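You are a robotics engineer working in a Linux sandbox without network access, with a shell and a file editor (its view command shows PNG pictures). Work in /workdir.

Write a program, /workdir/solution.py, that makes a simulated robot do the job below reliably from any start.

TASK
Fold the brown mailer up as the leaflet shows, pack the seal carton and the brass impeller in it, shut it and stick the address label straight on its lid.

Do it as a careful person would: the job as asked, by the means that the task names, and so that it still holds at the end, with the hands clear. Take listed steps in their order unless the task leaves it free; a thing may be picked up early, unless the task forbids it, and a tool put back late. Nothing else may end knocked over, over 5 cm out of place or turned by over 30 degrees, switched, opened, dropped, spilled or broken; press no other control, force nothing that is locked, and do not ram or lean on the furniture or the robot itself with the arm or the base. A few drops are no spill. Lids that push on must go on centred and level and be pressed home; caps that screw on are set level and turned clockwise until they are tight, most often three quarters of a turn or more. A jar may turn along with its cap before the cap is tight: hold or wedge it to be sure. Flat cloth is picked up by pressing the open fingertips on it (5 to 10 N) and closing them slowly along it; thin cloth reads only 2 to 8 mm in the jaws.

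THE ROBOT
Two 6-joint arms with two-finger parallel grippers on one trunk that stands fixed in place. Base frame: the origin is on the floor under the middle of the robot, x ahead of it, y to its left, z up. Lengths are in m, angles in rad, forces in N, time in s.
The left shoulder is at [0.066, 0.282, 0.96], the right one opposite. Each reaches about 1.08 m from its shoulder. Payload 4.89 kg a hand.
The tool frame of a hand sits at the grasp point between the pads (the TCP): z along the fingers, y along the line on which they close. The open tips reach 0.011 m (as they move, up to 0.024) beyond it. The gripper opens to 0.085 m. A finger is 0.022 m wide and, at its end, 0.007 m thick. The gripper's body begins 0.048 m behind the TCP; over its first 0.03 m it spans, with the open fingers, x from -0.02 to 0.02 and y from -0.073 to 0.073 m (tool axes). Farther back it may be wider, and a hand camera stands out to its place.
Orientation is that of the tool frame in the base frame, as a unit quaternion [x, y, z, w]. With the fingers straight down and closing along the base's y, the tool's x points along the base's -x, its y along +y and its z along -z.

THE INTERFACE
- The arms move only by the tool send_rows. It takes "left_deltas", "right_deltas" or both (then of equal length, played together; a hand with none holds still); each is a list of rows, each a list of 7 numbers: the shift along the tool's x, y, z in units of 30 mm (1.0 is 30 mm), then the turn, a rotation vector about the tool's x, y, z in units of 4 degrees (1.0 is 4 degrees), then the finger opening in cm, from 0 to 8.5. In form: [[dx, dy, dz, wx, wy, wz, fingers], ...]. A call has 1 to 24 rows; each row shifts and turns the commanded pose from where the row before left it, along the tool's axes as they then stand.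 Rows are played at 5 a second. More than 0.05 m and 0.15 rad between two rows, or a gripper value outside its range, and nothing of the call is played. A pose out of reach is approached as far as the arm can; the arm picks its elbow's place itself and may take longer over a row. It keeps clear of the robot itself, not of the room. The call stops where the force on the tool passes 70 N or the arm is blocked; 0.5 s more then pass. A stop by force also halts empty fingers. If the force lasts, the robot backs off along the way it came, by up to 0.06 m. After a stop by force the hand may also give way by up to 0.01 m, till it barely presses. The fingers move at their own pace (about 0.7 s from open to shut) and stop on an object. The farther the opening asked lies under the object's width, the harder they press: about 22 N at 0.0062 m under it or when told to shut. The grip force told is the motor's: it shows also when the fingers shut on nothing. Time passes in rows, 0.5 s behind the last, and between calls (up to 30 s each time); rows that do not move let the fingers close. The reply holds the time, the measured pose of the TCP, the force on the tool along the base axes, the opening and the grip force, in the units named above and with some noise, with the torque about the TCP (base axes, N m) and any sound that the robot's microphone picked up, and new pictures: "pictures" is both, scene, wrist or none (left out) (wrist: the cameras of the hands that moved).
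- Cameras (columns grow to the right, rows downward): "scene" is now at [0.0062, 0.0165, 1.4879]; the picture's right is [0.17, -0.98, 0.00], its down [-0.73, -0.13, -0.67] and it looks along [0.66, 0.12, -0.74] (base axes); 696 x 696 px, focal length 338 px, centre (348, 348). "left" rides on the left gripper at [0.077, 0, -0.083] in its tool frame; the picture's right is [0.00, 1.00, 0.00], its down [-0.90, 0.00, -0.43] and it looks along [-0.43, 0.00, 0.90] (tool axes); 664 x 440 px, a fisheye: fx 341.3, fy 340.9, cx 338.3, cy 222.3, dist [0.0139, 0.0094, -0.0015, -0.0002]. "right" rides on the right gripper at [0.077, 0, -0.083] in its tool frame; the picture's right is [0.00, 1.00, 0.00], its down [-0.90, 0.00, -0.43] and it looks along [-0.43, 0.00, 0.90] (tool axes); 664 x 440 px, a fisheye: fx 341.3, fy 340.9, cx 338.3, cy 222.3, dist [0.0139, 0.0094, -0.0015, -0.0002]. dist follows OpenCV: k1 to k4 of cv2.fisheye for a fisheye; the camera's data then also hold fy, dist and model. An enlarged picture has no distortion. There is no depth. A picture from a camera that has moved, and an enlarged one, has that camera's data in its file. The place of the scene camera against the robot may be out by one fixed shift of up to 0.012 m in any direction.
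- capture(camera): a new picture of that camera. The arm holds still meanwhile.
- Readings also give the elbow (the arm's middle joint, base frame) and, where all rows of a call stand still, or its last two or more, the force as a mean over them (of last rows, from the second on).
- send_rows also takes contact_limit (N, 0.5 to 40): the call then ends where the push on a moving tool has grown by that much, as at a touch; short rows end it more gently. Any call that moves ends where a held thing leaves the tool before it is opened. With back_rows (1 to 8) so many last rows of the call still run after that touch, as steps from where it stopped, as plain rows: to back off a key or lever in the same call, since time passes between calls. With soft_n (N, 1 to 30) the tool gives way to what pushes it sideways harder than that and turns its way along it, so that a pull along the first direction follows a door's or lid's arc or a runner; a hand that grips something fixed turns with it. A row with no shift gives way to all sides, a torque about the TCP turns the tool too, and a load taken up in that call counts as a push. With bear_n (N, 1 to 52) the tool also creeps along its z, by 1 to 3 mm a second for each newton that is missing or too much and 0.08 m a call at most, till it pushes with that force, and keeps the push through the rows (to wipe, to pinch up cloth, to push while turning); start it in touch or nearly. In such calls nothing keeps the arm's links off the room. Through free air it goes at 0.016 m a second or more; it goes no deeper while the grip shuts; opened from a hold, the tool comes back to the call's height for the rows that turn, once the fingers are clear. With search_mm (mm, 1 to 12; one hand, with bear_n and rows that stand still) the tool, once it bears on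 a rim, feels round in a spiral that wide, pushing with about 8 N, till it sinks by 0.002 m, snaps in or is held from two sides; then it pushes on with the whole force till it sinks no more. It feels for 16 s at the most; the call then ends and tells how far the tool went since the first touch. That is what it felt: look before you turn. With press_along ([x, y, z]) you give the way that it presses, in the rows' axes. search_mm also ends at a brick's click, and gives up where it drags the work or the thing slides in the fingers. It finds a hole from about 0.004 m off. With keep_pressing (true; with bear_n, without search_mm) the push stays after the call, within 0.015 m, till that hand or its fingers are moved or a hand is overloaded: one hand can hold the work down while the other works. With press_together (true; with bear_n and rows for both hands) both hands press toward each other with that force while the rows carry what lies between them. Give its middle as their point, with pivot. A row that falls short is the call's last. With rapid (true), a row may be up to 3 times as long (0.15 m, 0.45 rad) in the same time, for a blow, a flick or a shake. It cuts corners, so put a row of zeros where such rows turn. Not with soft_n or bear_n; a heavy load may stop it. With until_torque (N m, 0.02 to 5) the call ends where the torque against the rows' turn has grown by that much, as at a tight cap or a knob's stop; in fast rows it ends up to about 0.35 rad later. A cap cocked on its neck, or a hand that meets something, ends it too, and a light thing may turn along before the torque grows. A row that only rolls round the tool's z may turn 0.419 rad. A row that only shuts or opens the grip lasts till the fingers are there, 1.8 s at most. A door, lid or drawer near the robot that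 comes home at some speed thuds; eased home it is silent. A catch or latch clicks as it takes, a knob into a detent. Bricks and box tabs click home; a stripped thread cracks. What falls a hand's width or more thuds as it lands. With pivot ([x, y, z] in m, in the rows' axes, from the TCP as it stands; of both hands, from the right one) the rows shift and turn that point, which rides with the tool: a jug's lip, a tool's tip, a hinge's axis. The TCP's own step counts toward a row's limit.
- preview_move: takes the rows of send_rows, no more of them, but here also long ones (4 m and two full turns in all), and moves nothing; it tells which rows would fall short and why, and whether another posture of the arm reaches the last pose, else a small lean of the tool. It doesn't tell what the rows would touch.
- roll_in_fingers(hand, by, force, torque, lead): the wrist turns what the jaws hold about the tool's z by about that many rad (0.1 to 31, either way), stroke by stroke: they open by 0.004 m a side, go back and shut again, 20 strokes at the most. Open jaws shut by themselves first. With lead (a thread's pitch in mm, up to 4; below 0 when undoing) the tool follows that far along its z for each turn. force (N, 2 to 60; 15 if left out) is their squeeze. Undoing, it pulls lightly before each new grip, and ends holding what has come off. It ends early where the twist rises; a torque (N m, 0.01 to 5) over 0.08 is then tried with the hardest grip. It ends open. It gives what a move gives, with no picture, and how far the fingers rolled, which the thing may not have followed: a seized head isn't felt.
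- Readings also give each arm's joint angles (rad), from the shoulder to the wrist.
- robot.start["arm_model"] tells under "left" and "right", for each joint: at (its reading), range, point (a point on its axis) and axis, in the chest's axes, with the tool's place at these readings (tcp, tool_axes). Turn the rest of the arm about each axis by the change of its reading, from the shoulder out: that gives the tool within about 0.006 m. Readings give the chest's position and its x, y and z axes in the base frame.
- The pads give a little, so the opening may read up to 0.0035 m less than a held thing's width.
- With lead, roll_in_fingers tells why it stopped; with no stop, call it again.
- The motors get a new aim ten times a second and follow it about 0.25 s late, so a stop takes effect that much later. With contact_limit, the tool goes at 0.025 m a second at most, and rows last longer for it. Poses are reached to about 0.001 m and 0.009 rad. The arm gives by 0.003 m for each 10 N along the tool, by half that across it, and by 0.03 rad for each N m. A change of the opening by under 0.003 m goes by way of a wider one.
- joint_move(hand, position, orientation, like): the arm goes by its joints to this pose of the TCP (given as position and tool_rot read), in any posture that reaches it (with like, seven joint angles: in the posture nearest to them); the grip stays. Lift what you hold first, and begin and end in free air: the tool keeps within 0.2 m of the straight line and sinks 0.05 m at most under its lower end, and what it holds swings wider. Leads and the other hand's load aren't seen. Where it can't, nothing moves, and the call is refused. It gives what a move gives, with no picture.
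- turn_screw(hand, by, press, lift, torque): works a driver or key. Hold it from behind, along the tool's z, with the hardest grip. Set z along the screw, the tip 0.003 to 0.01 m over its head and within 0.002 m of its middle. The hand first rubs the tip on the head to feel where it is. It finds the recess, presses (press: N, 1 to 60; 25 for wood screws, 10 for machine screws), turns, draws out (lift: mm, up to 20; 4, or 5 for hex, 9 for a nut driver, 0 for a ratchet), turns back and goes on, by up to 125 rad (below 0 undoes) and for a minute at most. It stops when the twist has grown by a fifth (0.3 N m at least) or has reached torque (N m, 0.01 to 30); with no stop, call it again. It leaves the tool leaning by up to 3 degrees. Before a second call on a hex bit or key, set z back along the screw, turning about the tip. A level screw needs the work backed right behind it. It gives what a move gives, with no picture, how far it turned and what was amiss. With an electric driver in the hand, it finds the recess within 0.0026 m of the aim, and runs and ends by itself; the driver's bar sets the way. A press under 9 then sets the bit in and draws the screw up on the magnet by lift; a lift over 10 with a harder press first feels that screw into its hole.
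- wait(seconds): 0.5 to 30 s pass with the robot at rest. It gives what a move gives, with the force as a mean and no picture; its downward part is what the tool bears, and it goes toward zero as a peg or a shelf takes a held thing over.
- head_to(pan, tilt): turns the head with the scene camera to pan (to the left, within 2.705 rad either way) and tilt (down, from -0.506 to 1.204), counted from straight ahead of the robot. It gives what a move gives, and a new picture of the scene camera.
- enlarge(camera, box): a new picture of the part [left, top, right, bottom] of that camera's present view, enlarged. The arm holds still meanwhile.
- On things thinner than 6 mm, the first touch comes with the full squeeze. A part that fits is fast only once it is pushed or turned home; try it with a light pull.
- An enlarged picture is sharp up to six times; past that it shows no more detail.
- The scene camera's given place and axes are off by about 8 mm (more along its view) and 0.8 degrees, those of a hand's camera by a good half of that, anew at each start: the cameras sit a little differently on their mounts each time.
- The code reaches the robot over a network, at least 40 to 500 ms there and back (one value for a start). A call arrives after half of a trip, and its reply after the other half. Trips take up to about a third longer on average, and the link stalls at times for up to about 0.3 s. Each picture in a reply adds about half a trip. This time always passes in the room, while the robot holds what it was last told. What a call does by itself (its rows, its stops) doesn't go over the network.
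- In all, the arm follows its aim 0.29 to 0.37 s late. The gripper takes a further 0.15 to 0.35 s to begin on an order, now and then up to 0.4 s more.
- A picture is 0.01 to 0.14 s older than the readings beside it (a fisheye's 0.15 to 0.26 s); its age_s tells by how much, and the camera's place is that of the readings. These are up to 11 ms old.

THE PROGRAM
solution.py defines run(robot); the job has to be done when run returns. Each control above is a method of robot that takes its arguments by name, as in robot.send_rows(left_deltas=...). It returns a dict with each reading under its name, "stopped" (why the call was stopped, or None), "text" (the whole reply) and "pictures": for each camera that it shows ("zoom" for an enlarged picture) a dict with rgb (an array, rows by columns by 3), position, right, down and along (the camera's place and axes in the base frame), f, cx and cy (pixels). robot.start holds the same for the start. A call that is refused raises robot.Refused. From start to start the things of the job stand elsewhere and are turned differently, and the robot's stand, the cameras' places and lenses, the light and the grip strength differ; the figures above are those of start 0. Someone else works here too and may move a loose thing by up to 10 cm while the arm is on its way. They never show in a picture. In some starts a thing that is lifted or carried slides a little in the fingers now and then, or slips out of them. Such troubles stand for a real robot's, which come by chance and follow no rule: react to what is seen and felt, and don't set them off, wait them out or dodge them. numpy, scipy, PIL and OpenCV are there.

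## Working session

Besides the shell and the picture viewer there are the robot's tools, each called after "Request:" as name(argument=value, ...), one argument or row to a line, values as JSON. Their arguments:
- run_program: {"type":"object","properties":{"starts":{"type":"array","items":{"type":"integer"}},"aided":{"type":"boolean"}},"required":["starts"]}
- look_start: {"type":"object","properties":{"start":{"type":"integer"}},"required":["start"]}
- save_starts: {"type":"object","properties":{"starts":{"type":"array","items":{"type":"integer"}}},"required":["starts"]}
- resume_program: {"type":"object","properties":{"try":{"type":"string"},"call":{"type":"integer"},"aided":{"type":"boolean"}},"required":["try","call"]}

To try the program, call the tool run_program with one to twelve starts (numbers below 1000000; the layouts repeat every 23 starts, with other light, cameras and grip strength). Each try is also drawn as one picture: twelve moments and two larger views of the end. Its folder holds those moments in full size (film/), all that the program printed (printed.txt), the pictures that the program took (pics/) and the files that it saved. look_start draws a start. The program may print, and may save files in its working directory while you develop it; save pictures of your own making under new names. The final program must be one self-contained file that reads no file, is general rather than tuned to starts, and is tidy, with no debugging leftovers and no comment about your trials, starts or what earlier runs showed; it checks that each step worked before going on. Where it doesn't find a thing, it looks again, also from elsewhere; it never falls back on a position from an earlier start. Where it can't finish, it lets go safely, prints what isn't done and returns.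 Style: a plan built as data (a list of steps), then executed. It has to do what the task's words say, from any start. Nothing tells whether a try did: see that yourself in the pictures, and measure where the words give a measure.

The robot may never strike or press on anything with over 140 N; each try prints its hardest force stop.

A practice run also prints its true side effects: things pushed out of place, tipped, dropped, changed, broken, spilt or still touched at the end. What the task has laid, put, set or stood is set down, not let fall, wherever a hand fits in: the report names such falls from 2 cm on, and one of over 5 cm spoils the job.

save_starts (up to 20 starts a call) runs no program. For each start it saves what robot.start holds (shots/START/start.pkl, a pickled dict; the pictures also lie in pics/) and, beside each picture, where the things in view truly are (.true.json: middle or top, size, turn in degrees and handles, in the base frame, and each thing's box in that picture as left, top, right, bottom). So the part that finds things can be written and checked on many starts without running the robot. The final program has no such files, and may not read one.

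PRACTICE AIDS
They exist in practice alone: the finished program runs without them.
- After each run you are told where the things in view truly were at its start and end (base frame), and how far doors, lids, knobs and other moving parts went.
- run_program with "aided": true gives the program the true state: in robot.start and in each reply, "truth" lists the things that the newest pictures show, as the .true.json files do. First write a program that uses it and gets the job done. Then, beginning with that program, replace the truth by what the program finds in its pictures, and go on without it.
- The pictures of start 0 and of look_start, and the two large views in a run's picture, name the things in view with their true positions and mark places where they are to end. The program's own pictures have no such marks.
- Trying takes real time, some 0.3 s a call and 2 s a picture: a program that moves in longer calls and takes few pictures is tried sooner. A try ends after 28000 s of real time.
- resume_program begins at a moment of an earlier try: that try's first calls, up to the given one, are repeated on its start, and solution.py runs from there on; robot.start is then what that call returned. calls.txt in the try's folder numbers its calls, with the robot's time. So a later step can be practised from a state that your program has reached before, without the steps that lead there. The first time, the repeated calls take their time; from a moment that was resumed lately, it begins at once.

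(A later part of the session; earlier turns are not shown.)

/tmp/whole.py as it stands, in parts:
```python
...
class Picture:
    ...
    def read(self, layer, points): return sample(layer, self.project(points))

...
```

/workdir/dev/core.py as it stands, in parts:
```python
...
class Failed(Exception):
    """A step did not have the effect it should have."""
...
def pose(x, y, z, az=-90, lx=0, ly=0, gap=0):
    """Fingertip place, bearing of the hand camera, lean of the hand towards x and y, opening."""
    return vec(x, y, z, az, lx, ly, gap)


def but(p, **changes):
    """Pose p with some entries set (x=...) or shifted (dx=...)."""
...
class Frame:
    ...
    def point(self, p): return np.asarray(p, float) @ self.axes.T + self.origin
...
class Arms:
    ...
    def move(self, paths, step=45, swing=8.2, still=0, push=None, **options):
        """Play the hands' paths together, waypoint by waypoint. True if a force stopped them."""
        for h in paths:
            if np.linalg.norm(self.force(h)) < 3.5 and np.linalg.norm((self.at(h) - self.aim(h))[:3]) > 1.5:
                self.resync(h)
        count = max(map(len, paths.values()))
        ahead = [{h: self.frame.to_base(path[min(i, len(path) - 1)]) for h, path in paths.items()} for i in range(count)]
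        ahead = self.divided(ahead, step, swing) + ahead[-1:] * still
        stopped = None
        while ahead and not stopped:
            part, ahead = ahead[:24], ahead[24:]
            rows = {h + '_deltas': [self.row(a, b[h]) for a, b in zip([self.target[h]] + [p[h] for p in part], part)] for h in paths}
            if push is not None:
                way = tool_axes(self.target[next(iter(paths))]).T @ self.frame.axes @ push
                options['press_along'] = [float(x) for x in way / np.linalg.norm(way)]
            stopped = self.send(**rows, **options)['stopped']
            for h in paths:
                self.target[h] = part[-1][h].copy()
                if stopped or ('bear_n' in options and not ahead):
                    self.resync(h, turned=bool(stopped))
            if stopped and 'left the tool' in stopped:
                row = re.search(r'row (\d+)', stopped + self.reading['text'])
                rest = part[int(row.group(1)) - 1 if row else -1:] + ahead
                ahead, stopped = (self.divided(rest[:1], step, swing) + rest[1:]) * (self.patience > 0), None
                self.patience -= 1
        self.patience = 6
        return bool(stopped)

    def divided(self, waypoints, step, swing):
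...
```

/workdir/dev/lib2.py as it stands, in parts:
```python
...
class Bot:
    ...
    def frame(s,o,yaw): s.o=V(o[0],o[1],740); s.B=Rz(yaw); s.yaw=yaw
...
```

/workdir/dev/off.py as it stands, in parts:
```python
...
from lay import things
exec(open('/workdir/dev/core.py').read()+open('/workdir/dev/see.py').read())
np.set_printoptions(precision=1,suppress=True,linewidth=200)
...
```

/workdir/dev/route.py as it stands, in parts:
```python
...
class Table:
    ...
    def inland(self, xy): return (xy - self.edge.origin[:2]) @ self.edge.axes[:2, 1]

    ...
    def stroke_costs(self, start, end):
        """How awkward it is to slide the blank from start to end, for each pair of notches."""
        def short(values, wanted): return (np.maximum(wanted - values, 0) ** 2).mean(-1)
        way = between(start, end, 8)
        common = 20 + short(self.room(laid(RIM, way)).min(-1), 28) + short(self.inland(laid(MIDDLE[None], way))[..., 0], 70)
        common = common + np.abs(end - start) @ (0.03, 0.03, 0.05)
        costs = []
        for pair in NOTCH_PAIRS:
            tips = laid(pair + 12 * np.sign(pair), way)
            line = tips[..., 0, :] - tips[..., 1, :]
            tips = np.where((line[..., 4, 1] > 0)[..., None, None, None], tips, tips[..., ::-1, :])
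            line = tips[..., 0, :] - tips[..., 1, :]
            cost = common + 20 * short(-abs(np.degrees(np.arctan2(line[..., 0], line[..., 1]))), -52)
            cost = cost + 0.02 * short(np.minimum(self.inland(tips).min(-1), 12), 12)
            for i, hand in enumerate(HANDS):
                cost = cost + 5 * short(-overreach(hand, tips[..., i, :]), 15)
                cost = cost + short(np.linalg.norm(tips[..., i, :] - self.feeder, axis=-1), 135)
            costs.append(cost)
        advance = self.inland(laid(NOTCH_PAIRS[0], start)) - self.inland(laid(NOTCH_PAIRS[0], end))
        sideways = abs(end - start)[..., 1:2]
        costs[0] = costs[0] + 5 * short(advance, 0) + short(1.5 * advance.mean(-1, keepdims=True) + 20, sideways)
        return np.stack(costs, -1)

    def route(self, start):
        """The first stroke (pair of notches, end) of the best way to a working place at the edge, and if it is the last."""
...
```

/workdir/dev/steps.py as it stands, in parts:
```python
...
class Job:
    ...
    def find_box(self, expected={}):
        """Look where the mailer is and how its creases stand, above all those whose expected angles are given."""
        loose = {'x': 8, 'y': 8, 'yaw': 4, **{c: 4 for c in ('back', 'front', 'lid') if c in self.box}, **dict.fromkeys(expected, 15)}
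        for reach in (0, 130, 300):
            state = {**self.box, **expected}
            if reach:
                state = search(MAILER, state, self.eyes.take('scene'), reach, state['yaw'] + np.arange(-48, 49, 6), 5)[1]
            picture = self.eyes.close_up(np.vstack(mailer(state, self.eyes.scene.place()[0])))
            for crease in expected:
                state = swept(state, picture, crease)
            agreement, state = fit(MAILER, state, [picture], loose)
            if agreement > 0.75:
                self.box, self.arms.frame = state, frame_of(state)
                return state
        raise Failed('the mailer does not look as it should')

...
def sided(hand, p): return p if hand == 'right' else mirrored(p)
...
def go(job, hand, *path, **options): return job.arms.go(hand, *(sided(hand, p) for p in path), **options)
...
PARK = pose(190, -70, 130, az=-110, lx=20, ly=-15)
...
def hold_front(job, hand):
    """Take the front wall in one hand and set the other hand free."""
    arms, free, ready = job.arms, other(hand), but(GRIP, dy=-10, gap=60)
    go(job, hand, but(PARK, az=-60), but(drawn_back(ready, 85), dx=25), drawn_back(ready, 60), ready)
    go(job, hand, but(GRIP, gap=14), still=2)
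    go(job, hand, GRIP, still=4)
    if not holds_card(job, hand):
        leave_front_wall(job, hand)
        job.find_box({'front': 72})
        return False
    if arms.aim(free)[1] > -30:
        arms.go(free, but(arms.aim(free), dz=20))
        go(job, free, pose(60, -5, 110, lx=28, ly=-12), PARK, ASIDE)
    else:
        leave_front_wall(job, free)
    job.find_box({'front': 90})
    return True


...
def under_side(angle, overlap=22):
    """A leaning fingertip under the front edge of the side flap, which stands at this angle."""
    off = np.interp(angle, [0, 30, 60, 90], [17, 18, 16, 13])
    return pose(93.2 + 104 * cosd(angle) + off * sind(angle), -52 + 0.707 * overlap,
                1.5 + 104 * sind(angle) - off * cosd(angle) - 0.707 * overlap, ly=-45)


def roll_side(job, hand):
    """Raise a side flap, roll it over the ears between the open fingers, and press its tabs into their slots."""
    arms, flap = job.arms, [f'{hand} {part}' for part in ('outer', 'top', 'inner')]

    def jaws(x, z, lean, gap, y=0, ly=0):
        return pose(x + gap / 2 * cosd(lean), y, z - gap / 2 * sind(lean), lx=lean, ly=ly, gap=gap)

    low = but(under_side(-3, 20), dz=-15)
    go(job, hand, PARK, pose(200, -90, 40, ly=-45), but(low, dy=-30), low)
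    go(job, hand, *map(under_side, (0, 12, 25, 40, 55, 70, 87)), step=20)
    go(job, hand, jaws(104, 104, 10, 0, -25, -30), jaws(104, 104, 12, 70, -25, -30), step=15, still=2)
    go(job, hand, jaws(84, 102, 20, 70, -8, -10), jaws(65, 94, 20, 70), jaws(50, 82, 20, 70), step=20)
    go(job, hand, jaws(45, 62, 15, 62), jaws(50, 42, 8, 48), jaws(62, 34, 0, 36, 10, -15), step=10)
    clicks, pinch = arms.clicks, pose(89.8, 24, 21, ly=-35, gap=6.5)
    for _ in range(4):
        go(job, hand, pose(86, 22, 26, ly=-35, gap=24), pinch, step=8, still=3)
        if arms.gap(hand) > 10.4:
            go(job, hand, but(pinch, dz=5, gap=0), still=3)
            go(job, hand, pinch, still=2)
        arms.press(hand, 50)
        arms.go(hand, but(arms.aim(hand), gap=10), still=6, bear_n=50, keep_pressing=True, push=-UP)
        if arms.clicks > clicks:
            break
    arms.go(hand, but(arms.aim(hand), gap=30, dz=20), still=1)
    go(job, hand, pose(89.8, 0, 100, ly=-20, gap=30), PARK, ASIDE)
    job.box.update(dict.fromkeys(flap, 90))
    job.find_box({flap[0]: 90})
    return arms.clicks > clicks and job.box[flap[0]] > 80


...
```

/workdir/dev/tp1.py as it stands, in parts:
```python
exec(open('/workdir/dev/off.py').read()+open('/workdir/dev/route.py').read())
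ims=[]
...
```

```bash
cd /workdir; pkill -f loc2.py; python3 - <<'E'
s=open('/workdir/dev/core.py').read()
s=s.replace('''                self.patience -= 1
''','''                self.patience -= 1
            if stopped and 'as much as was asked' not in stopped:
                raise Failed(stopped)
''')
open('/workdir/dev/core.py','w').write(s)
s=open('/workdir/dev/route.py').read()
s=s.replace("cost = cost + 0.02 * short(np.minimum(self.inland(tips).min(-1), 12), 12)","cost = cost + 5 * short(self.inland(tips).min(-1), 28)")
open('/workdir/dev/route.py','w').write(s)
s=open('/workdir/dev/steps.py').read()
s=s.replace('''    low = but(under_side(-3, 20), dz=-15)
    go(job, hand, PARK, pose(200, -90, 40, ly=-45), but(low, dy=-30), low)
    go(job, hand, *map(under_side, (0, 12, 25, 40, 55, 70, 87)), step=20)
''','''    def off_table(p): return but(p, dy=min(0, -14 - job.table.inland(arms.frame.point(sided(hand, p)[:3])[:2])) * (p[2] < 10))

    low = off_table(but(under_side(-3, 20), dz=-15))
    go(job, hand, PARK, pose(200, -90, 40, ly=-45), but(low, dy=-30), low)
    go(job, hand, *(off_table(under_side(a)) for a in (0, 12, 25, 40, 55, 70, 87)), step=20)
''')
open('/workdir/dev/steps.py','w').write(s)
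E
grep -h "stopped" runs/0*/printed.txt | sed 's/[0-9.]\+/N/g' | cut -c1-230 | sort | uniq -c | sort -rn | head -12; (timeout 3000 python3 dev/loc2.py 0 11 > /tmp/o0.txt 2>&1 &) ; cat dev/tp1.py; time python3 dev/tp1.py; cat /tmp/o0.txt
```

```text
     15   !! stopped in row N (right hand): the held thing left the tool; the commanded pose is now the measured one
      5   !! the right wrist leant on something, up to N N | stops so far: N | stopped in row N (left hand): the arm was blocked (forearm on the other arm); the commanded pose is now the measured one
      5   !! right hand out of reach, approached as far as the arm can: row N (row N: the arm would meet the other arm; short by N m and N rad) | stops so far: N | stopped in row N (left hand): the arm was blocked (arm near the other arm)
      4   !! right hand out of reach, approached as far as the arm can: row N (row N: the arm would meet the other arm; short by N m and N rad) | the left forearm leant on something, up to N N | stops so far: N | stopped in row N (left ha
      3   !! stopped in row N (right hand): the force on the tool changed by as much as was asked; the commanded pose now lies on the row's line, as far along as the tool got
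      3   !! stopped in row N (left hand): the held thing left the tool; the commanded pose is now the measured one
      2 ready t=N R[ -N -N   N] F[-N -N -N] stopped in row N (left hand): 
      2   !! stops so far: N | stopped in row N (left hand): the arm was blocked (forearm on the other arm); the commanded pose is now the measured one
      1 touch t=N L[-N N N] F[N N N] gN R[N N N] F[N -N -N] gN stopped in row N (left hand): the force on the tool changed by as much as was asked; the commanded pose now lies on the row's line, as far along as the tool got
      1 touch t=N L[-N N N] F[N -N N] gN R[N N N] F[N N N] gN stopped in row N (right hand): the force on the tool changed by as much as was asked; the commanded pose now lies on the row's line, as far along as the tool got
      1 touch t=N L[-N N N] F[-N -N N] gN R[N -N N] F[-N -N -N] gN stopped in row N (right hand): the force on the tool changed
      1 touch R[N -N N] F[N N N] stopped in row N (right hand): the force on the tool changed
exec(open('/workdir/dev/off.py').read()+open('/workdir/dev/route.py').read())
ims=[]
for s in range(20):
    T=things(s); t,_=fine_truth(T); t[2]=(t[2]+180)%360-180; st=dict(x=t[0],y=t[1],yaw=t[2])
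    d=pickle.load(open(f'/workdir/shots/{s}/start.pkl','rb')); M={c:np.zeros(6) for c in ('scene','left','right')}; C={}
    ps=[Picture(d['pictures'][c],c,M,C) for c in M]
    fit(MAILER,st,ps,dict(x=.3,y=.3,yaw=.1),cameras=list(M),reaches=(20,20,12,7,4,4))
    E=table_edge(ps[1:2]) or table_edge(ps[2:]); ex=650 if E is not None and E.origin[0]>625 else 600
    l=T['address label']; F=Frame(1000*l['centre'][0],1000*l['centre'][1],l['yaw']+90)
    tb=Table(Frame(ex,0),ps,st,F.point([0,25,0])[:2]); t0=time.time()
    im=np.dstack([np.clip(128+tb.clearance*3,0,255)]*3).astype(np.uint8); im[tb.clearance<0]=(0,0,160); px=lambda P:np.round((P[:,::-1]-(-600,300))/4).astype(np.int32)
    cv2.line(im,(0,(ex-300)//4),(400,(ex-300)//4),(0,150,0)); out=[]
    def draw(p,c):
        for n,(_,o,_,_) in PANELS.items(): cv2.polylines(im,[px(laid(np.array(o,float),p))],True,c,1)
    draw(t,(200,200,200))
    for k in range(5):
        pair,end,last=tb.route(t); out.append('%.0f p%d %s c%.0f'%(tb.cost,[i for i in range(5) if (NOTCH_PAIRS[i]==pair).all()][0],end.round(),tb.room(laid(RIM,between(t,end,12)))[2:].min())); 
        W=laid(pair,between(t,end,12))
        for j in (0,1): cv2.polylines(im,[px(W[:,j])],False,(0,0,255),2)
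        t=end
        if last: break
    draw(t,(255,0,0)); cv2.circle(im,tuple(px(tb.feeder[None])[0]),20,(255,0,255)); 
    for q in px(laid(HAND_ROOM,t)): cv2.circle(im,tuple(q),2,(255,0,255),-1)
    print(s,None if E is None else E.origin[0].round(),*out,'%.1fs'%(time.time()-t0),sep=' | '); im=im[::-1,::-1][20:225,10:290].copy(); cv2.putText(im,str(s),(3,18),0,0.7,(0,255,0),2); ims.append(im)
cv2.imwrite('/tmp/a.png',np.vstack([np.hstack(ims[i:i+5]) for i in range(0,20,5)]))
0 | 599.0 | 88 p0 [622.  62.   0.] c26 | 0.2s
1 | 601.0 | 73 p0 [622. -26.   0.] c18 | 0.2s
2 | 594.0 | 106 p1 [677.  42.  11.] c32 | 38 p0 [622.  -4.   0.] c34 | 1.1s
3 | 587.0 | 1017 p4 [776. -69.  82.] c14 | 261 p3 [716.  83.  13.] c20 | 44 p0 [622. -17.   0.] c61 | 6.0s
4 | 599.0 | 29 p0 [622.  17.   0.] c37 | 0.2s
5 | 601.0 | 44 p0 [622. -20.   0.] c41 | 0.2s
6 | 632.0 | 22 p0 [672.  54.   0.] c48 | 0.2s
7 | 588.0 | 38 p0 [622.  -8.   0.] c66 | 0.2s
8 | 596.0 | 37 p0 [622.  -5.   0.] c38 | 0.2s
9 | 597.0 | 28 p0 [622.  20.   0.] c43 | 0.2s
10 | 640.0 | 134 p1 [754. 174.   0.] c35 | 71 p0 [672. 114.   0.] c26 | 1.2s
11 | 602.0 | 570 p1 [716. 206.  -2.] c32 | 505 p0 [622. 174.   0.] c20 | 5.4s
12 | 643.0 | 24 p0 [672.  41.   0.] c76 | 0.2s
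13 | 645.0 | 2937 p3 [811. 170. -91.] c28 | 1099 p4 [690. 178. -29.] c14 | 88 p2 [722. 101. -10.] c31 | 23 p0 [672.  61.   0.] c34 | 6.3s
14 | 649.0 | 24 p0 [672.  54.   0.] c48 | 0.2s
15 | 597.0 | 197 p3 [775. 170. -92.] c39 | 114 p4 [738.   5. -34.] c55 | 26 p0 [622.  46.   0.] c66 | 4.2s
16 | 590.0 | 166 p1 [677.  86.   8.] c29 | 27 p0 [622.  86.   0.] c28 | 1.3s
17 | 590.0 | 24 p0 [622.  38.   0.] c54 | 0.2s
18 | 645.0 | 39 p0 [672.  51.   0.] c16 | 0.2s
19 | 588.0 | 103 p0 [622. -40.   0.] c29 | 1.0s
    c8 !! heard: click
    fit c14 q0.91 true-est(0.8 -4.0 z3.9 yaw -0.7 tilt 1) Ba 81/83 Fr 98/89 Li 0/-0 LO 89/89
11 roll_side: True c14 t227 Fr=89 Ba=83 LFE=90 LBE=89 LO=89 LT=89 LI=89 RFE=90 RBE=89 RO=89 RT=89 RI=89
    fit c18 q0.92 true-est(-0.4 -1.6 z1.5 yaw 0.1 tilt 0) Ba 80/83 Fr 98/89 Li 2/-0
12 push_inland: True c18 t234 Ba=83
    find c20 carton True [ 833. -190.  -49.] true [ 834. -190.  -50.]
    find c32 carton True [692.1  97.6   0. ] true [690.3  97.8  -1.5]
    fit c34 q0.92 true-est(-0.4 -1.6 z1.5 yaw 0.1 tilt 0) Ba 80/83 Fr 98/88 Li 2/-0
13 pack: True c34 t258 Ba=83
    find c36 impeller True [ 729. -186.    0.] true [ 728. -191.   21.]
    find c46 impeller True [685.9  36.6   0. ] true [683.8  34.6 -11. ]
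    fit c48 q0.92 true-est(-0.4 -1.6 z1.5 yaw 0.2 tilt 0) Ba 80/83 Fr 98/88 Li 2/-0
14 pack: True c48 t281 Ba=83
15 take_wing: True c51 t288 Ba=83
    fit c63 q0.93 true-est(-0.3 -1.5 z1.5 yaw 0.1 tilt 0) Ba 81/83 Fr 98/87 Li -0/-0 Tu 64/64
16 fold_tuck: True c63 t312 Fr=87 Ba=83 Tu=64
17 take_wing: True c66 t317 Fr=87 Ba=83 Tu=63
    fit c73 q0.81 true-est(-0.2 -1.5 z1.5 yaw 0.1 tilt 0) Ba 80/83 Fr 98/86 Li 3/-1 LW 52/54 RW 51/55
18 swing_wings: True c73 t334 Fr=86 Ba=83 Tu=62 LW=54 RW=55
real	1m13.821s
user	1m10.502s
sys	0m0.944s
```

```bash
cd /workdir; python3 - <<'E'
s=open('/workdir/dev/steps.py').read()
s=s.replace("for c in ('back', 'front', 'lid') if c in self.box","for c in ('back', 'lid') if c in self.box")
s=s.replace('''    job.find_box({'front': 90})
    return True''','''    job.box['front'] = 90
    job.find_box()
    return True''')
open('/workdir/dev/steps.py','w').write(s)
E
timeout 400 python3 dev/loc2.py 13 0 1; sleep 100; tail -n +18 /tmp/o0.txt | cut -c1-220
```

```text
    fit c13 q1.00 true-est(0.0 -0.0 z1.5 yaw 0.1 tilt 0)
    label fit q1.00 [898.7 437.1  21.9]
    find c13 label True [898.7 437.1  21.9] true None
    find c13 carton True [ 842. -196.  -32.] true [ 842. -196.  149.]
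    find c13 impeller True [954. -93.   0.] true [948. -96. 114.]
0 survey: True c13 t12
    fit c15 q1.00 true-est(-0.1 -0.1 z1.5 yaw -0.0 tilt 0)
    fit c20 q1.00 true-est(-0.0 0.1 z1.5 yaw 0.1 tilt 0)
1 slide_blank: False c20 t26
  REACH right [ 0.9 -0.1  0.9] [0.2 1.4 0.  1.4 1.6 0.3] 0.030
  REACH left [1.  0.2 0.9] [0.1 1.4 0.  1.3 1.6 0. ] 0.193
    fit c22 q1.00 true-est(-0.1 0.1 z1.5 yaw 0.1 tilt 0)
  REACH left [1.  0.2 0.8] [0.1 1.5 0.  1.4 1.6 0. ] 0.075
  REACH left [1.  0.2 0.8] [0.1 1.6 0.  1.5 1.6 0. ] 0.062
    fit c28 q1.00 true-est(0.6 0.3 z1.5 yaw 0.2 tilt 0)
1 slide_blank: False c28 t42
    fit c30 q1.00 true-est(0.6 0.4 z1.5 yaw 0.2 tilt 0)
    fit c35 q0.99 true-est(0.4 0.7 z1.5 yaw 0.2 tilt 0)
1 slide_blank: False c35 t53
    fit c37 q1.00 true-est(0.5 0.7 z1.5 yaw 0.2 tilt 0)
    fit c42 q1.00 true-est(0.5 0.7 z1.5 yaw 0.1 tilt 0)
1 slide_blank: False c42 t61
    fit c44 q1.00 true-est(0.5 0.7 z1.5 yaw 0.2 tilt 0)
    fit c49 q0.99 true-est(0.5 0.8 z1.5 yaw 0.1 tilt 0)
1 slide_blank: False c49 t69
    fit c51 q1.00 true-est(0.4 0.6 z1.5 yaw 0.2 tilt 0)
    fit c56 q1.00 true-est(0.5 0.5 z1.5 yaw 0.1 tilt 0)
1 slide_blank: True c56 t79
repeats 1:slide_blank 1:slide_blank 1:slide_blank 1:slide_blank 1:slide_blank
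peak 10 N, 79 s feeder moved 0
    fit c73 q0.81 true-est(-0.2 -1.5 z1.5 yaw 0.1 tilt 0) Ba 80/83 Fr 98/86 Li 3/-1 LW 52/54 RW 51/55
18 swing_wings: True c73 t334 Fr=86 Ba=83 Tu=62 LW=54 RW=55
    fit c79 q0.88 true-est(0.0 -1.5 z1.5 yaw -0.1 tilt 0) Ba 81/83 Fr 98/86 Li 0/-1 LW 99/101 RW 88/102
19 pinch_wings: True c79 t344 Fr=86 Ba=83 Tu=62 LW=101 RW=102
    fit c92 q0.78 true-est(-0.3 -1.4 z1.5 yaw -0.0 tilt 0) Ba 90/90 Fr 98/83 Li 90/93 Tu 90/86
    fit c94 q0.90 true-est(-0.1 -0.1 z1.5 yaw 0.0 tilt 0) Li 87/93
20 shut_lid: True c94 t369 Fr=83 Tu=86 LW=100 RW=101
    label fit q1.00 [857.2 377.9  14. ]
    find c96 label True [857.2 377.9  14. ] true None
    label fit q1.00 [857.1 377.8  14.1]
    find c98 label True [857.1 377.8  14.1] true None
  label gripped at [ 14.7 -16.4  11.5]
21 peel_label: True c105 t386 Fr=83 Tu=87 LW=100 RW=100
    fit c106 q0.79 true-est(-0.3 -1.4 z1.5 yaw -0.0 tilt 0) Ba 90/90 Fr 98/83 Li 87/93
22 lay_label: True c118 t412 Fr=83 Tu=86 LW=99 RW=100
    fit c139 q0.79 true-est(-0.3 -1.4 z1.5 yaw -0.0 tilt 0) Ba 90/90 Fr 98/83 Li 90/93 Tu 90/86
    fit c141 q0.91 true-est(-0.0 -0.1 z1.5 yaw 0.0 tilt 0) Li 86/93
    label fit q0.99 [697.   36.5  -0.9]
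23 press_label: True c142 t443 Fr=83 Tu=86 LW=98 RW=99
24 clear_hands: True c143 t448 Fr=83 Tu=86 LW=98 RW=99
The mailer is folded, packed, shut and labelled.
repeats
peak 54 N, 449 s feeder moved 0
```

```bash
cd /workdir; cat > mk.sh <<'E'
#!/bin/bash
cat dev/core.py dev/see.py dev/route.py dev/steps.py dev/hook.py > solution.py
[ -n "$1" ] && echo "$1" >> solution.py
python3 -c "import ast;ast.parse(open('solution.py').read())"
E
chmod +x mk.sh; ./mk.sh
```

```text
(no output)
```

Request:
run_program(
  starts=[0,4,9,12],
  aided=true,
)

```text
start 0: the program ran to its end; ended at 154 s after 58 calls; force stops 0; side effects: none; picture: runs/046_start0/film.png
truly, at the start (base frame, m): brown mailer middle [0.724, 0.101, 0.741], turned -103.0 degrees; seal carton middle [0.834, -0.19, 0.749], turned -50.0 degrees; brown mailer inside top [0.728, 0.1, 0.743], turned -103.0 degrees; brass impeller middle [0.728, -0.191, 0.749], turned 21.0 degrees; address label middle [0.857, 0.378, 0.815], turned -76.0 degrees; brown mailer left front ear middle [0.666, 0.233, 0.741], turned to -0.0 degrees (shut 90.0, open 0.0); brown mailer left inner wall middle [0.769, 0.29, 0.741], turned to 0.0 degrees (shut 90.0, open 0.0); brown mailer left wall top middle [0.761, 0.257, 0.741], turned to 0.0 degrees (shut 90.0, open 0.0); brown mailer left outer wall middle [0.753, 0.223, 0.741], turned to -0.0 degrees (shut 90.0, open 0.0); brown mailer front wall middle [0.639, 0.122, 0.741], turned to 0.0 degrees (shut 90.0, open 0.0); label feeder middle [0.891, 0.387, 0.777], turned -76.0 degrees; brown mailer left back ear middle [0.835, 0.193, 0.741], turned to 0.0 degrees (shut 90.0, open 0.0); brown mailer right inner wall middle [0.679, -0.088, 0.741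], turned to 0.0 degrees (shut 90.0, open 0.0); brown mailer right wall top middle [0.687, -0.054, 0.741], turned to 0.0 degrees (shut 90.0, open 0.0); brown mailer right front ear middle [0.613, 0.009, 0.741], turned to -0.0 degrees (shut 90.0, open 0.0); brown mailer right outer wall middle [0.695, -0.02, 0.741], turned to -0.0 degrees (shut 90.0, open 0.0)
truly, at the end (base frame, m): brown mailer middle [0.604, 0.08, 0.741], turned -88.0 degrees; seal carton middle [0.834, -0.19, 0.749], turned -50.0 degrees; brown mailer inside top [0.608, 0.08, 0.743], turned -88.0 degrees; brass impeller middle [0.728, -0.191, 0.749], turned 21.0 degrees; address label middle [0.857, 0.378, 0.815], turned -76.0 degrees; brown mailer tuck flap middle [0.69, 0.083, 0.94], turned to 0.6 degrees (shut 90.0, open 0.0); brown mailer lid middle [0.678, 0.082, 0.858], turned to -0.0 degrees (shut 90.0, open 0.0); brown mailer left lid wing middle [0.674, 0.188, 0.858], turned to 0.0 degrees (shut 90.0, open 0.0); brown mailer right lid wing middle [0.681, -0.023, 0.859], turned to 1.3 degrees (shut 90.0, open 0.0); brown mailer back wall middle [0.665, 0.082, 0.773], turned to 81.4 degrees (shut 90.0, open 0.0); brown mailer left back ear middle [0.665, 0.197, 0.771], turned to -9.2 degrees (shut 90.0, open 0.0); brown mailer front wall middle [0.543, 0.078, 0.772], turned to 82.8 degrees (shut 90.0, open 0.0); brown mailer left front ear middle [0.537, 0.193, 0.771], turned to -6.9 degrees (shut 90.0, open 0.0); brown mailer left outer wall middle [0.6, 0.205, 0.742], turned to 0.0 degrees (shut 90.0, open 0.0); brown mailer left wall top middle [0.598, 0.24, 0.742], turned to 0.0 degrees (shut 90.0, open 0.0); brown mailer right back ear middle [0.672, -0.033, 0.771], turned to -9.2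 degrees (shut 90.0, open 0.0)
truly, parts that move: brown mailer left front ear turns from 90 (shut) to 0 (open) degrees: -0 at the start, -23.6 to -0 on the way, -6.9 at the end; brown mailer left inner wall turns from 90 (shut) to 0 (open) degrees: 0 at the start, 0 to 0 on the way, 0 at the end; brown mailer left wall top turns from 90 (shut) to 0 (open) degrees: 0 at the start, 0 to 0 on the way, 0 at the end; brown mailer left outer wall turns from 90 (shut) to 0 (open) degrees: -0 at the start, -0 to 0.1 on the way, 0 at the end; brown mailer front wall turns from 90 (shut) to 0 (open) degrees: 0 at the start, -1.2 to 145.3 on the way, 82.8 at the end; brown mailer left back ear turns from 90 (shut) to 0 (open) degrees: 0 at the start, -21.5 to 0.1 on the way, -9.2 at the end; brown mailer right inner wall turns from 90 (shut) to 0 (open) degrees: 0 at the start, 0 to 0 on the way, -0 at the end; brown mailer right wall top turns from 90 (shut) to 0 (open) degrees: 0 at the start, 0 to 0 on the way, 0 at the end
Could not raise the front wall: its check failed. Not done: raise the front wall; hold the front wall with the right hand; fold the left ears; hold the front wall with the left hand; fold the right ears; set the back wall upright; roll and lock the right side wall; change hands on the front wall; roll and lock the left side wall; push the tray onto the table; pack the seal carton; pack the brass impeller; hold the lid by its left wing; fold the tuck flap; take the right wing; swing the wings in; crease the wings; shut the lid; peel the label off the feeder; lay the label on the lid; press the label on; take the hands away.
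repeats 3:raise_front 3:raise_front 3:raise_front

start 4: the program ran to its end; ended at 156 s after 58 calls; force stops 0; side effects: none; picture: runs/046_start4/film.png
truly, at the start (base frame, m): brown mailer middle [0.745, 0.057, 0.741], turned -92.0 degrees; seal carton middle [0.825, -0.208, 0.749], turned -134.0 degrees; brown mailer inside top [0.749, 0.057, 0.743], turned -92.0 degrees; brass impeller middle [0.919, -0.165, 0.749], turned 149.0 degrees; address label middle [0.765, 0.419, 0.815], turned -110.0 degrees; label feeder middle [0.798, 0.407, 0.777], turned -110.0 degrees; brown mailer right inner wall middle [0.737, -0.137, 0.741], turned to 0.0 degrees (shut 90.0, open 0.0); brown mailer left inner wall middle [0.752, 0.251, 0.741], turned to 0.0 degrees (shut 90.0, open 0.0); brown mailer left wall top middle [0.751, 0.216, 0.741], turned to 0.0 degrees (shut 90.0, open 0.0); brown mailer left front ear middle [0.663, 0.175, 0.741], turned to -0.0 degrees (shut 90.0, open 0.0); brown mailer right wall top middle [0.739, -0.103, 0.741], turned to 0.0 degrees (shut 90.0, open 0.0); scrap tray middle [0.73, -0.47, 0.755], turned -90.0 degrees; brown mailer right front ear middle [0.654, -0.055, 0.741], turned to -0.0 degrees (shut 90.0, open 0.0); brown mailer left outer wall middle [0.75, 0.182, 0.741], turned to -0.0 degrees (shut 90.0, open 0.0); brown mailer right outer wall middle [0.74, -0.068, 0.741], turned to -0.0 degrees (shut 90.0, open 0.0); brown mailer left back ear middle [0.836, 0.168, 0.741], turned to 0.0 degrees (shut 90.0, open 0.0)
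truly, at the end (base frame, m): brown mailer middle [0.603, 0.037, 0.741], turned -88.0 degrees; seal carton middle [0.825, -0.208, 0.749], turned -134.0 degrees; brown mailer inside top [0.607, 0.037, 0.743], turned -88.0 degrees; brass impeller middle [0.919, -0.165, 0.749], turned 149.0 degrees; address label middle [0.765, 0.419, 0.815], turned -110.0 degrees; brown mailer tuck flap middle [0.694, 0.04, 0.939], turned to 0.6 degrees (shut 90.0, open 0.0); brown mailer left lid wing middle [0.676, 0.145, 0.858], turned to 0.0 degrees (shut 90.0, open 0.0); brown mailer lid middle [0.68, 0.04, 0.858], turned to 0.3 degrees (shut 90.0, open 0.0); brown mailer right lid wing middle [0.684, -0.066, 0.858], turned to 1.4 degrees (shut 90.0, open 0.0); brown mailer back wall middle [0.665, 0.039, 0.773], turned to 79.7 degrees (shut 90.0, open 0.0); brown mailer left back ear middle [0.661, 0.154, 0.771], turned to -0.9 degrees (shut 90.0, open 0.0); brown mailer front wall middle [0.543, 0.034, 0.773], turned to 83.8 degrees (shut 90.0, open 0.0); brown mailer left front ear middle [0.535, 0.149, 0.771], turned to -8.6 degrees (shut 90.0, open 0.0); brown mailer left outer wall middle [0.598, 0.162, 0.742], turned to 0.0 degrees (shut 90.0, open 0.0); brown mailer left wall top middle [0.597, 0.196, 0.742], turned to 0.0 degrees (shut 90.0, open 0.0); brown mailer right back ear middle [0.67, -0.076, 0.771], turned to -0.9 degrees (shut 90.0, open 0.0)
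truly, parts that move: brown mailer right inner wall turns from 90 (shut) to 0 (open) degrees: 0 at the start, 0 to 0 on the way, 0 at the end; brown mailer left inner wall turns from 90 (shut) to 0 (open) degrees: 0 at the start, 0 to 0 on the way, 0 at the end; brown mailer left wall top turns from 90 (shut) to 0 (open) degrees: 0 at the start, 0 to 0 on the way, 0 at the end; brown mailer left front ear turns from 90 (shut) to 0 (open) degrees: -0 at the start, -26.8 to -0 on the way, -8.6 at the end; brown mailer right wall top turns from 90 (shut) to 0 (open) degrees: 0 at the start, 0 to 0 on the way, 0 at the end; brown mailer right front ear turns from 90 (shut) to 0 (open) degrees: -0 at the start, -26.8 to -0 on the way, -8.6 at the end; brown mailer left outer wall turns from 90 (shut) to 0 (open) degrees: -0 at the start, -0 to 0.1 on the way, 0 at the end; brown mailer right outer wall turns from 90 (shut) to 0 (open) degrees: -0 at the start, -0 to 0.1 on the way, 0 at the end
Could not raise the front wall: its check failed. Not done: raise the front wall; hold the front wall with the right hand; fold the left ears; hold the front wall with the left hand; fold the right ears; set the back wall upright; roll and lock the right side wall; change hands on the front wall; roll and lock the left side wall; push the tray onto the table; pack the seal carton; pack the brass impeller; hold the lid by its left wing; fold the tuck flap; take the right wing; swing the wings in; crease the wings; shut the lid; peel the label off the feeder; lay the label on the lid; press the label on; take the hands away.
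repeats 3:raise_front 3:raise_front 3:raise_front

start 9: the program ran to its end; ended at 153 s after 58 calls; force stops 0; side effects: none; picture: runs/046_start9/film.png
truly, at the start (base frame, m): brown mailer middle [0.729, 0.074, 0.741], turned -101.0 degrees; seal carton middle [0.762, -0.312, 0.749], turned -167.0 degrees; brown mailer inside top [0.733, 0.073, 0.743], turned -101.0 degrees; brass impeller middle [0.876, -0.177, 0.749], turned 13.0 degrees; address label middle [0.858, 0.358, 0.815], turned -105.0 degrees; brown mailer left front ear middle [0.667, 0.204, 0.741], turned to -0.0 degrees (shut 90.0, open 0.0); brown mailer left inner wall middle [0.768, 0.265, 0.741], turned to 0.0 degrees (shut 90.0, open 0.0); brown mailer left wall top middle [0.761, 0.231, 0.741], turned to 0.0 degrees (shut 90.0, open 0.0); brown mailer left outer wall middle [0.754, 0.197, 0.741], turned to -0.0 degrees (shut 90.0, open 0.0); brown mailer right inner wall middle [0.691, -0.116, 0.741], turned to 0.0 degrees (shut 90.0, open 0.0); brown mailer right wall top middle [0.698, -0.082, 0.741], turned to 0.0 degrees (shut 90.0, open 0.0); brown mailer front wall middle [0.643, 0.092, 0.741], turned to 0.0 degrees (shut 90.0, open 0.0); brown mailer right outer wall middle [0.705, -0.048, 0.741], turned to -0.0 degrees (shut 90.0, open 0.0); label feeder middle [0.892, 0.349, 0.777], turned -105.0 degrees; brown mailer left back ear middle [0.837, 0.17, 0.741], turned to 0.0 degrees (shut 90.0, open 0.0); brown mailer right back ear middle [0.791, -0.056, 0.741], turned to 0.0 degrees (shut 90.0, open 0.0)
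truly, at the end (base frame, m): brown mailer middle [0.604, 0.037, 0.741], turned -87.0 degrees; seal carton middle [0.762, -0.312, 0.749], turned -167.0 degrees; brown mailer inside top [0.608, 0.038, 0.743], turned -87.0 degrees; brass impeller middle [0.876, -0.177, 0.749], turned 13.0 degrees; address label middle [0.858, 0.358, 0.815], turned -105.0 degrees; brown mailer tuck flap middle [0.692, 0.041, 0.94], turned to 0.6 degrees (shut 90.0, open 0.0); brown mailer left lid wing middle [0.674, 0.146, 0.858], turned to 0.0 degrees (shut 90.0, open 0.0); brown mailer lid middle [0.679, 0.041, 0.858], turned to 0.4 degrees (shut 90.0, open 0.0); brown mailer right lid wing middle [0.683, -0.065, 0.858], turned to 1.4 degrees (shut 90.0, open 0.0); brown mailer back wall middle [0.665, 0.04, 0.773], turned to 80.6 degrees (shut 90.0, open 0.0); brown mailer left back ear middle [0.662, 0.155, 0.771], turned to -5.5 degrees (shut 90.0, open 0.0); brown mailer front wall middle [0.544, 0.035, 0.773], turned to 83.9 degrees (shut 90.0, open 0.0); brown mailer left front ear middle [0.535, 0.149, 0.771], turned to -9.4 degrees (shut 90.0, open 0.0); brown mailer left outer wall middle [0.598, 0.162, 0.742], turned to 0.0 degrees (shut 90.0, open 0.0); brown mailer left wall top middle [0.597, 0.197, 0.742], turned to 0.0 degrees (shut 90.0, open 0.0); brown mailer right back ear middle [0.672, -0.075, 0.771], turned to -5.5 degrees (shut 90.0, open 0.0)
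truly, parts that move: brown mailer left front ear turns from 90 (shut) to 0 (open) degrees: -0 at the start, -27.9 to -0 on the way, -9.4 at the end; brown mailer left inner wall turns from 90 (shut) to 0 (open) degrees: 0 at the start, 0 to 0 on the way, -0 at the end; brown mailer left wall top turns from 90 (shut) to 0 (open) degrees: 0 at the start, 0 to 0 on the way, 0 at the end; brown mailer left outer wall turns from 90 (shut) to 0 (open) degrees: -0 at the start, -0 to 0.1 on the way, 0 at the end; brown mailer right inner wall turns from 90 (shut) to 0 (open) degrees: 0 at the start, 0 to 0 on the way, 0 at the end; brown mailer right wall top turns from 90 (shut) to 0 (open) degrees: 0 at the start, 0 to 0.1 on the way, 0 at the end; brown mailer front wall turns from 90 (shut) to 0 (open) degrees: 0 at the start, -1.2 to 147.1 on the way, 83.9 at the end; brown mailer right outer wall turns from 90 (shut) to 0 (open) degrees: -0 at the start, -0 to -0 on the way, 0 at the end
Could not raise the front wall: its check failed. Not done: raise the front wall; hold the front wall with the right hand; fold the left ears; hold the front wall with the left hand; fold the right ears; set the back wall upright; roll and lock the right side wall; change hands on the front wall; roll and lock the left side wall; push the tray onto the table; pack the seal carton; pack the brass impeller; hold the lid by its left wing; fold the tuck flap; take the right wing; swing the wings in; crease the wings; shut the lid; peel the label off the feeder; lay the label on the lid; press the label on; take the hands away.
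repeats 3:raise_front 3:raise_front 3:raise_front

start 12: the program ran to its end; ended at 146 s after 51 calls; force stops 1, the hardest at 70 N; side effects: none; picture: runs/046_start12/film.png
truly, at the start (base frame, m): brown mailer middle [0.741, -0.012, 0.741], turned -84.0 degrees; seal carton middle [0.832, -0.349, 0.749], turned -5.0 degrees; brown mailer inside top [0.745, -0.012, 0.743], turned -84.0 degrees; brass impeller middle [0.912, -0.222, 0.749], turned 125.0 degrees; address label middle [0.89, 0.386, 0.815], turned -94.0 degrees; brown mailer left inner wall middle [0.722, 0.181, 0.741], turned to 0.0 degrees (shut 90.0, open 0.0); brown mailer left front ear middle [0.643, 0.094, 0.741], turned to -0.0 degrees (shut 90.0, open 0.0); brown mailer left wall top middle [0.725, 0.147, 0.741], turned to 0.0 degrees (shut 90.0, open 0.0); brown mailer left outer wall middle [0.729, 0.112, 0.741], turned to -0.0 degrees (shut 90.0, open 0.0); brown mailer right inner wall middle [0.76, -0.206, 0.741], turned to 0.0 degrees (shut 90.0, open 0.0); brown mailer right front ear middle [0.666, -0.135, 0.741], turned to -0.0 degrees (shut 90.0, open 0.0); brown mailer right wall top middle [0.756, -0.172, 0.741], turned to 0.0 degrees (shut 90.0, open 0.0); brown mailer right outer wall middle [0.753, -0.137, 0.741], turned to -0.0 degrees (shut 90.0, open 0.0); brown mailer left back ear middle [0.816, 0.11, 0.741], turned to 0.0 degrees (shut 90.0, open 0.0); brown mailer front wall middle [0.654, -0.021, 0.741], turned to -0.0 degrees (shut 90.0, open 0.0); brown mailer right back ear middle [0.838, -0.119, 0.741], turned to 0.0 degrees (shut 90.0, open 0.0)
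truly, at the end (base frame, m): brown mailer middle [0.703, 0.053, 0.741], turned -81.0 degrees; seal carton middle [0.832, -0.349, 0.749], turned -5.0 degrees; brown mailer inside top [0.707, 0.054, 0.743], turned -81.0 degrees; brass impeller middle [0.912, -0.222, 0.749], turned 125.0 degrees; address label middle [0.89, 0.386, 0.815], turned -94.0 degrees; brown mailer tuck flap middle [0.774, 0.065, 0.941], turned to -4.5 degrees (shut 90.0, open 0.0); brown mailer left lid wing middle [0.753, 0.168, 0.859], turned to 0.0 degrees (shut 90.0, open 0.0); brown mailer lid middle [0.769, 0.064, 0.859], turned to 6.8 degrees (shut 90.0, open 0.0); brown mailer front wall middle [0.641, 0.044, 0.772], turned to 79.0 degrees (shut 90.0, open 0.0); brown mailer left front ear middle [0.623, 0.157, 0.771], turned to -1.3 degrees (shut 90.0, open 0.0); brown mailer right lid wing middle [0.786, -0.04, 0.859], turned to 0.4 degrees (shut 90.0, open 0.0); brown mailer back wall middle [0.763, 0.063, 0.773], turned to 81.7 degrees (shut 90.0, open 0.0); brown mailer left back ear middle [0.75, 0.177, 0.771], turned to -11.6 degrees (shut 90.0, open 0.0); brown mailer right front ear middle [0.659, -0.07, 0.771], turned to -1.3 degrees (shut 90.0, open 0.0); brown mailer left outer wall middle [0.683, 0.177, 0.742], turned to 0.0 degrees (shut 90.0, open 0.0); brown mailer left wall top middle [0.678, 0.211, 0.742], turned to -0.0 degrees (shut 90.0, open 0.0)
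truly, parts that move: brown mailer left inner wall turns from 90 (shut) to 0 (open) degrees: 0 at the start, 0 to 0 on the way, 0 at the end; brown mailer left front ear turns from 90 (shut) to 0 (open) degrees: -0 at the start, -3.7 to -0 on the way, -1.3 at the end; brown mailer left wall top turns from 90 (shut) to 0 (open) degrees: 0 at the start, 0 to 0 on the way, -0 at the end; brown mailer left outer wall turns from 90 (shut) to 0 (open) degrees: -0 at the start, -0 to 0.8 on the way, 0 at the end; brown mailer right inner wall turns from 90 (shut) to 0 (open) degrees: 0 at the start, 0 to 0 on the way, 0 at the end; brown mailer right front ear turns from 90 (shut) to 0 (open) degrees: -0 at the start, -3.7 to -0 on the way, -1.3 at the end; brown mailer right wall top turns from 90 (shut) to 0 (open) degrees: 0 at the start, 0 to 0 on the way, -0 at the end; brown mailer right outer wall turns from 90 (shut) to 0 (open) degrees: -0 at the start, -0 to 0.4 on the way, 0 at the end
Could not raise the front wall: stopped in row 18 (left hand): the force on the tool passed its limit at 70 N (the readings are from after the stop); the commanded pose is now the measured one. Not done: raise the front wall; hold the front wall with the right hand; fold the left ears; hold the front wall with the left hand; fold the right ears; set the back wall upright; roll and lock the right side wall; change hands on the front wall; roll and lock the left side wall; push the tray onto the table; pack the seal carton; pack the brass impeller; hold the lid by its left wing; fold the tuck flap; take the right wing; swing the wings in; crease the wings; shut the lid; peel the label off the feeder; lay the label on the lid; press the label on; take the hands away.
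repeats 3:raise_front 3:raise_front
```

```bash
cd /workdir; cut -c1-170 runs/046_start0/log.txt | head -62; echo; grep -v "^      c" runs/046_start12/log.txt | cut -c1-200; ls runs/046_start0/pics | grep png | tr '\n' ' '
```

```text
      c1 L[-229.9    0.2  213.5] F[0.1 0.1 0.1] g0.1 R[230.8   0.3 211.7] F[0.1 0.3 0.2] g0.1 
      c5 L[-189.9  -40.1  230.4] F[-0.2 -0.3  0.1] g0.1 R[189.5 -40.5 230.7] F[-0.2 -0.1  0.1] g0.1 
      c9 L[-150.2   -0.1  168.7] F[ 0.1  0.3 -0.4] g0.1 R[149.7  -1.2 171.3] F[-0.   0.1  0. ] g0.1 
    fit c13 q0.97 true-est(-0.8 0.0 z1.0 yaw 0.3 tilt 0)
    label fit q1.00 [856.3 376.4  13.8]
    find c13 label True [856.3 376.4  13.8] true [857. 378. -76.]
    find c13 carton True [ 833. -190.  -49.] true [ 834. -190.  -50.]
    find c13 impeller True [ 726. -190.    0.] true [ 728. -191.   21.]
0 survey: True c13 t12
      c14 L[-150.3   65.1   35.6] F[ 0.1 -0.3  0.5] g0.1 R[149.7  -9.3  34.5] F[-0.5  0.3  0.1] g0.1 
    fit c15 q0.99 true-est(-0.8 -0.0 z1.0 yaw 0.3 tilt 0)
      c16 L[-155.2   73.7    0.3] F[ 0.8 -0.6  1. ] g0.1 R[154.7  74.9   1.9] F[ 0.3 -0.8  0.1] g0.1 
      c17 L[-155.2   73.7    0.3] F[-0.3 -0.7  3.1] g0.1 R[154.7  74.6   0.4] F[ 0.7 -0.6  3.6] g0.1 
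      c18 L[-100.6  -56.5    0.3] F[-0.6  1.8  2.8] g0.1 R[190.   12.6   0.5] F[-0.9  1.8  2.9] g0.1 
      c19 L[-105.5  -55.2   37.7] F[ 0.5 -0.1  0.7] g0.1 R[192.9  16.   38.4] F[-0.  -0.3  0.1] g0.1 
    fit c20 q1.00 true-est(-1.3 -0.0 z2.0 yaw -0.1 tilt 0)
1 slide_blank: True c20 t32
      c21 L[   0.6 -100.2   30.4] F[0.9 0.1 0. ] g0.1 R[108.2 261.8  45.7] F[ 0.2  0.8 -0.5] g0.1 
    fit c22 q0.99 true-est(-1.2 -0.2 z2.0 yaw -0.1 tilt 0)
      c23 L[ -0.5 -99.6  16.7] F[-0.6  0.4 -0.1] g0.1 R[109.1 261.7  30.4] F[-0.2 -0.3 -0.1] g0.1 
      c24 L[  -0.6 -100.3   -9.7] F[0.  0.2 0.7] g0.1 
      c25 R[ 53.2 245.3  28.5] F[-0.4  0.  -0.7] g0.1 
      c26 L[-13.5   1.7  23.4] F[-0.5 -0.3  0.6] g0.1 
      c27 L[-15.    2.9  15.3] F[1.7 1.1 5.3] g0.1 
      c28 L[-15.2   3.1  12.7] F[ 1.6  0.7 21.9] g0.1 
      c29 R[ 55.   65.7 180.4] F[ 0.4  0.7 -0.6] g0.1 
      c30 R[35.8 64.4 50.8] F[0.6 1.3 0.5] g0.1 
      c31 R[36.5 36.5 47.7] F[-0.5  2.3 -0.7] g0.1 
      c32 R[35.2 20.  33.3] F[ 0.9 10.3  8.6] g0.1 
      c34 R[33.6 86.  38.4] F[-0.2  0.2 -0.3] g0.1 
      c35 R[220.   60.  139.8] F[ 0.8 -0.1  0. ] g0.1 
    fit c36 q0.99 true-est(-1.0 -0.0 z1.0 yaw -0.1 tilt 0) Ba 84/85 Li -0/0
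2 raise_back: True c36 t78 Ba=85 LBE=-9 RBE=-9
      c37 L[-20.3  19.7   5.4] F[-1.2 -4.6 24.1] g0.1 R[  30.1 -147.4   10.2] F[ 1.2 -0.1  0.4] g0.1 
      c38 L[-20.3  19.8   5.3] F[-1.4 -6.7 33.3] g0.1 
      c39 R[ 22.5 -33.8  33.3] F[ 0.4 -2.7  0.9] g0.1 
      c40 R[ 22.5 -33.8  33.3] F[ 0.6 -2.5  1.1] g0.1 
      c41 R[290.  -68.4 149.7] F[-0.2 -0.2 -0.3] g0.1 
    fit c42 q0.99 true-est(-1.1 0.1 z1.0 yaw 0.1 tilt 0) Ba 83/84 Li 0/0 Fr 53/72
3 raise_front: False c42 t97 Fr=72 Ba=84 LBE=-9 RBE=-9
      c43 L[-19.9  20.4   5.4] F[-0.5 -5.2 29.2] g0.1 R[  30.3 -151.1    9.6] F[ 0.1 -0.5 -0.4] g0.1 
      c44 L[-19.9  20.4   5.3] F[-1.  -6.  33.5] g0.1 
      c45 R[ 22.2 -32.7  29.8] F[ 0.6 -9.7  6.6] g0.1 
      c46 R[291.1 -70.9 151.3] F[-0.7  0.2 -0.3] g0.1 
    fit c47 q0.99 true-est(-1.5 0.5 z1.0 yaw -0.5 tilt 0) Ba 82/83 Li 0/0 Fr 54/78
3 raise_front: False c47 t113 Fr=78 Ba=83 LBE=-9 RBE=-9
      c48 L[-19.8  20.3   5.6] F[-3.4 -8.  29.2] g0.1 R[  27.6 -151.     8.3] F[-0.3 -0.1 -0.5] g0.1 
      c49 L[-19.8  20.3   5.4] F[-4.1 -8.  34.5] g0.1 
      c50 R[ 24.2 -28.1  28.6] F[  3.1 -13.4  12.2] g0.1 
      c51 R[291.8 -69.  148.9] F[-1.5 -0.2  0. ] g0.1 
    fit c52 q0.98 true-est(-1.2 0.7 z1.0 yaw 0.0 tilt 0) Ba 81/81 Li 0/-0 Fr 54/83
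3 raise_front: False c52 t129 Fr=83 Ba=81 LFE=-7 LBE=-9 RFE=-7 RBE=-9
      c53 L[-15.9  29.7   1.7] F[-7.1  0.6 27.5] g16.0 
      c54 L[-45.5  14.6  49.1] F[-1.  -0.3  0.3] g13.9 
      c55 L[-43.8  15.4 200.1] F[0.4 0.5 0.7] g13.9 
      c56 R[295.6 -70.9 148.3] F[ 0.  -0.1 -0.2] g14.2 
      c57 R[312.1 -85.1 215.8] F[-0.1 -0.4 -0.3] g14.2 
      c58 R[313.7 -81.6 214.6] F[-0.3 -0.1 -0.6] g14.2 

    fit c13 q0.98 true-est(0.2 0.5 z1.0 yaw 0.3 tilt 0)
    label fit q0.97 [886.1 384.9  -2.5]
    find c13 label True [886.1 384.9  -2.5] true [890. 386. -94.]
    find c13 carton True [ 833. -347.   -4.] true [ 832. -349.   -5.]
    find c13 impeller True [ 913. -221.    0.] true [ 912. -222.  125.]
0 survey: True c13 t15
    fit c15 q0.99 true-est(0.1 0.3 z1.0 yaw 0.3 tilt 0)
    fit c20 q1.00 true-est(0.3 -0.2 z2.0 yaw -0.3 tilt 0)
1 slide_blank: True c20 t38
    c21 !! right hand out of reach, approached as far as the arm can: row 16 (row 16: joint 3 at its end (1 is at the shoulder); short by 0.015 m and 0.07 rad)
    fit c22 q1.00 true-est(0.4 -0.2 z2.0 yaw -0.3 tilt 0)
    c23 !! right hand out of reach, approached as far as the arm can: row 1 (row 1: joint 3 at its end (1 is at the shoulder); short by 0.019 m and 0.0 rad)
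    fit c36 q0.94 true-est(0.4 0.6 z1.0 yaw -0.3 tilt 0) Ba 89/87 Li 1/7
2 raise_back: True c36 t89 Ba=87 Li=7 Tu=-4 LBE=-12 RBE=-12
    fit c42 q0.95 true-est(0.7 0.2 z1.0 yaw -0.1 tilt 0) Ba 88/86 Li 1/7 Fr 51/74
3 raise_front: False c42 t108 Fr=74 Ba=86 Li=7 Tu=-4 LBE=-12 RBE=-12
    c45 !! stopped in row 18 (left hand): the force on the tool passed its limit at 70 N (the readings are from after the stop); the commanded pose is now the measured one
3 raise_front: raised c45 t120 Fr=136 Ba=84 Li=7 Tu=-4 LFE=-4 LBE=-12 RFE=-4 RBE=-12
000_left.png 000_right.png 000_scene.png 002_left.png 003_right.png 004_scene.png 006_left.png 007_right.png 008_scene.png 010_left.png 011_right.png 012_scene.png 013_zoom.png 016_zoom.png 022_zoom.png 025_zoom.png 044_zoom.png 052_zoom.png 059_zoom.png 066_zoom.png 
```

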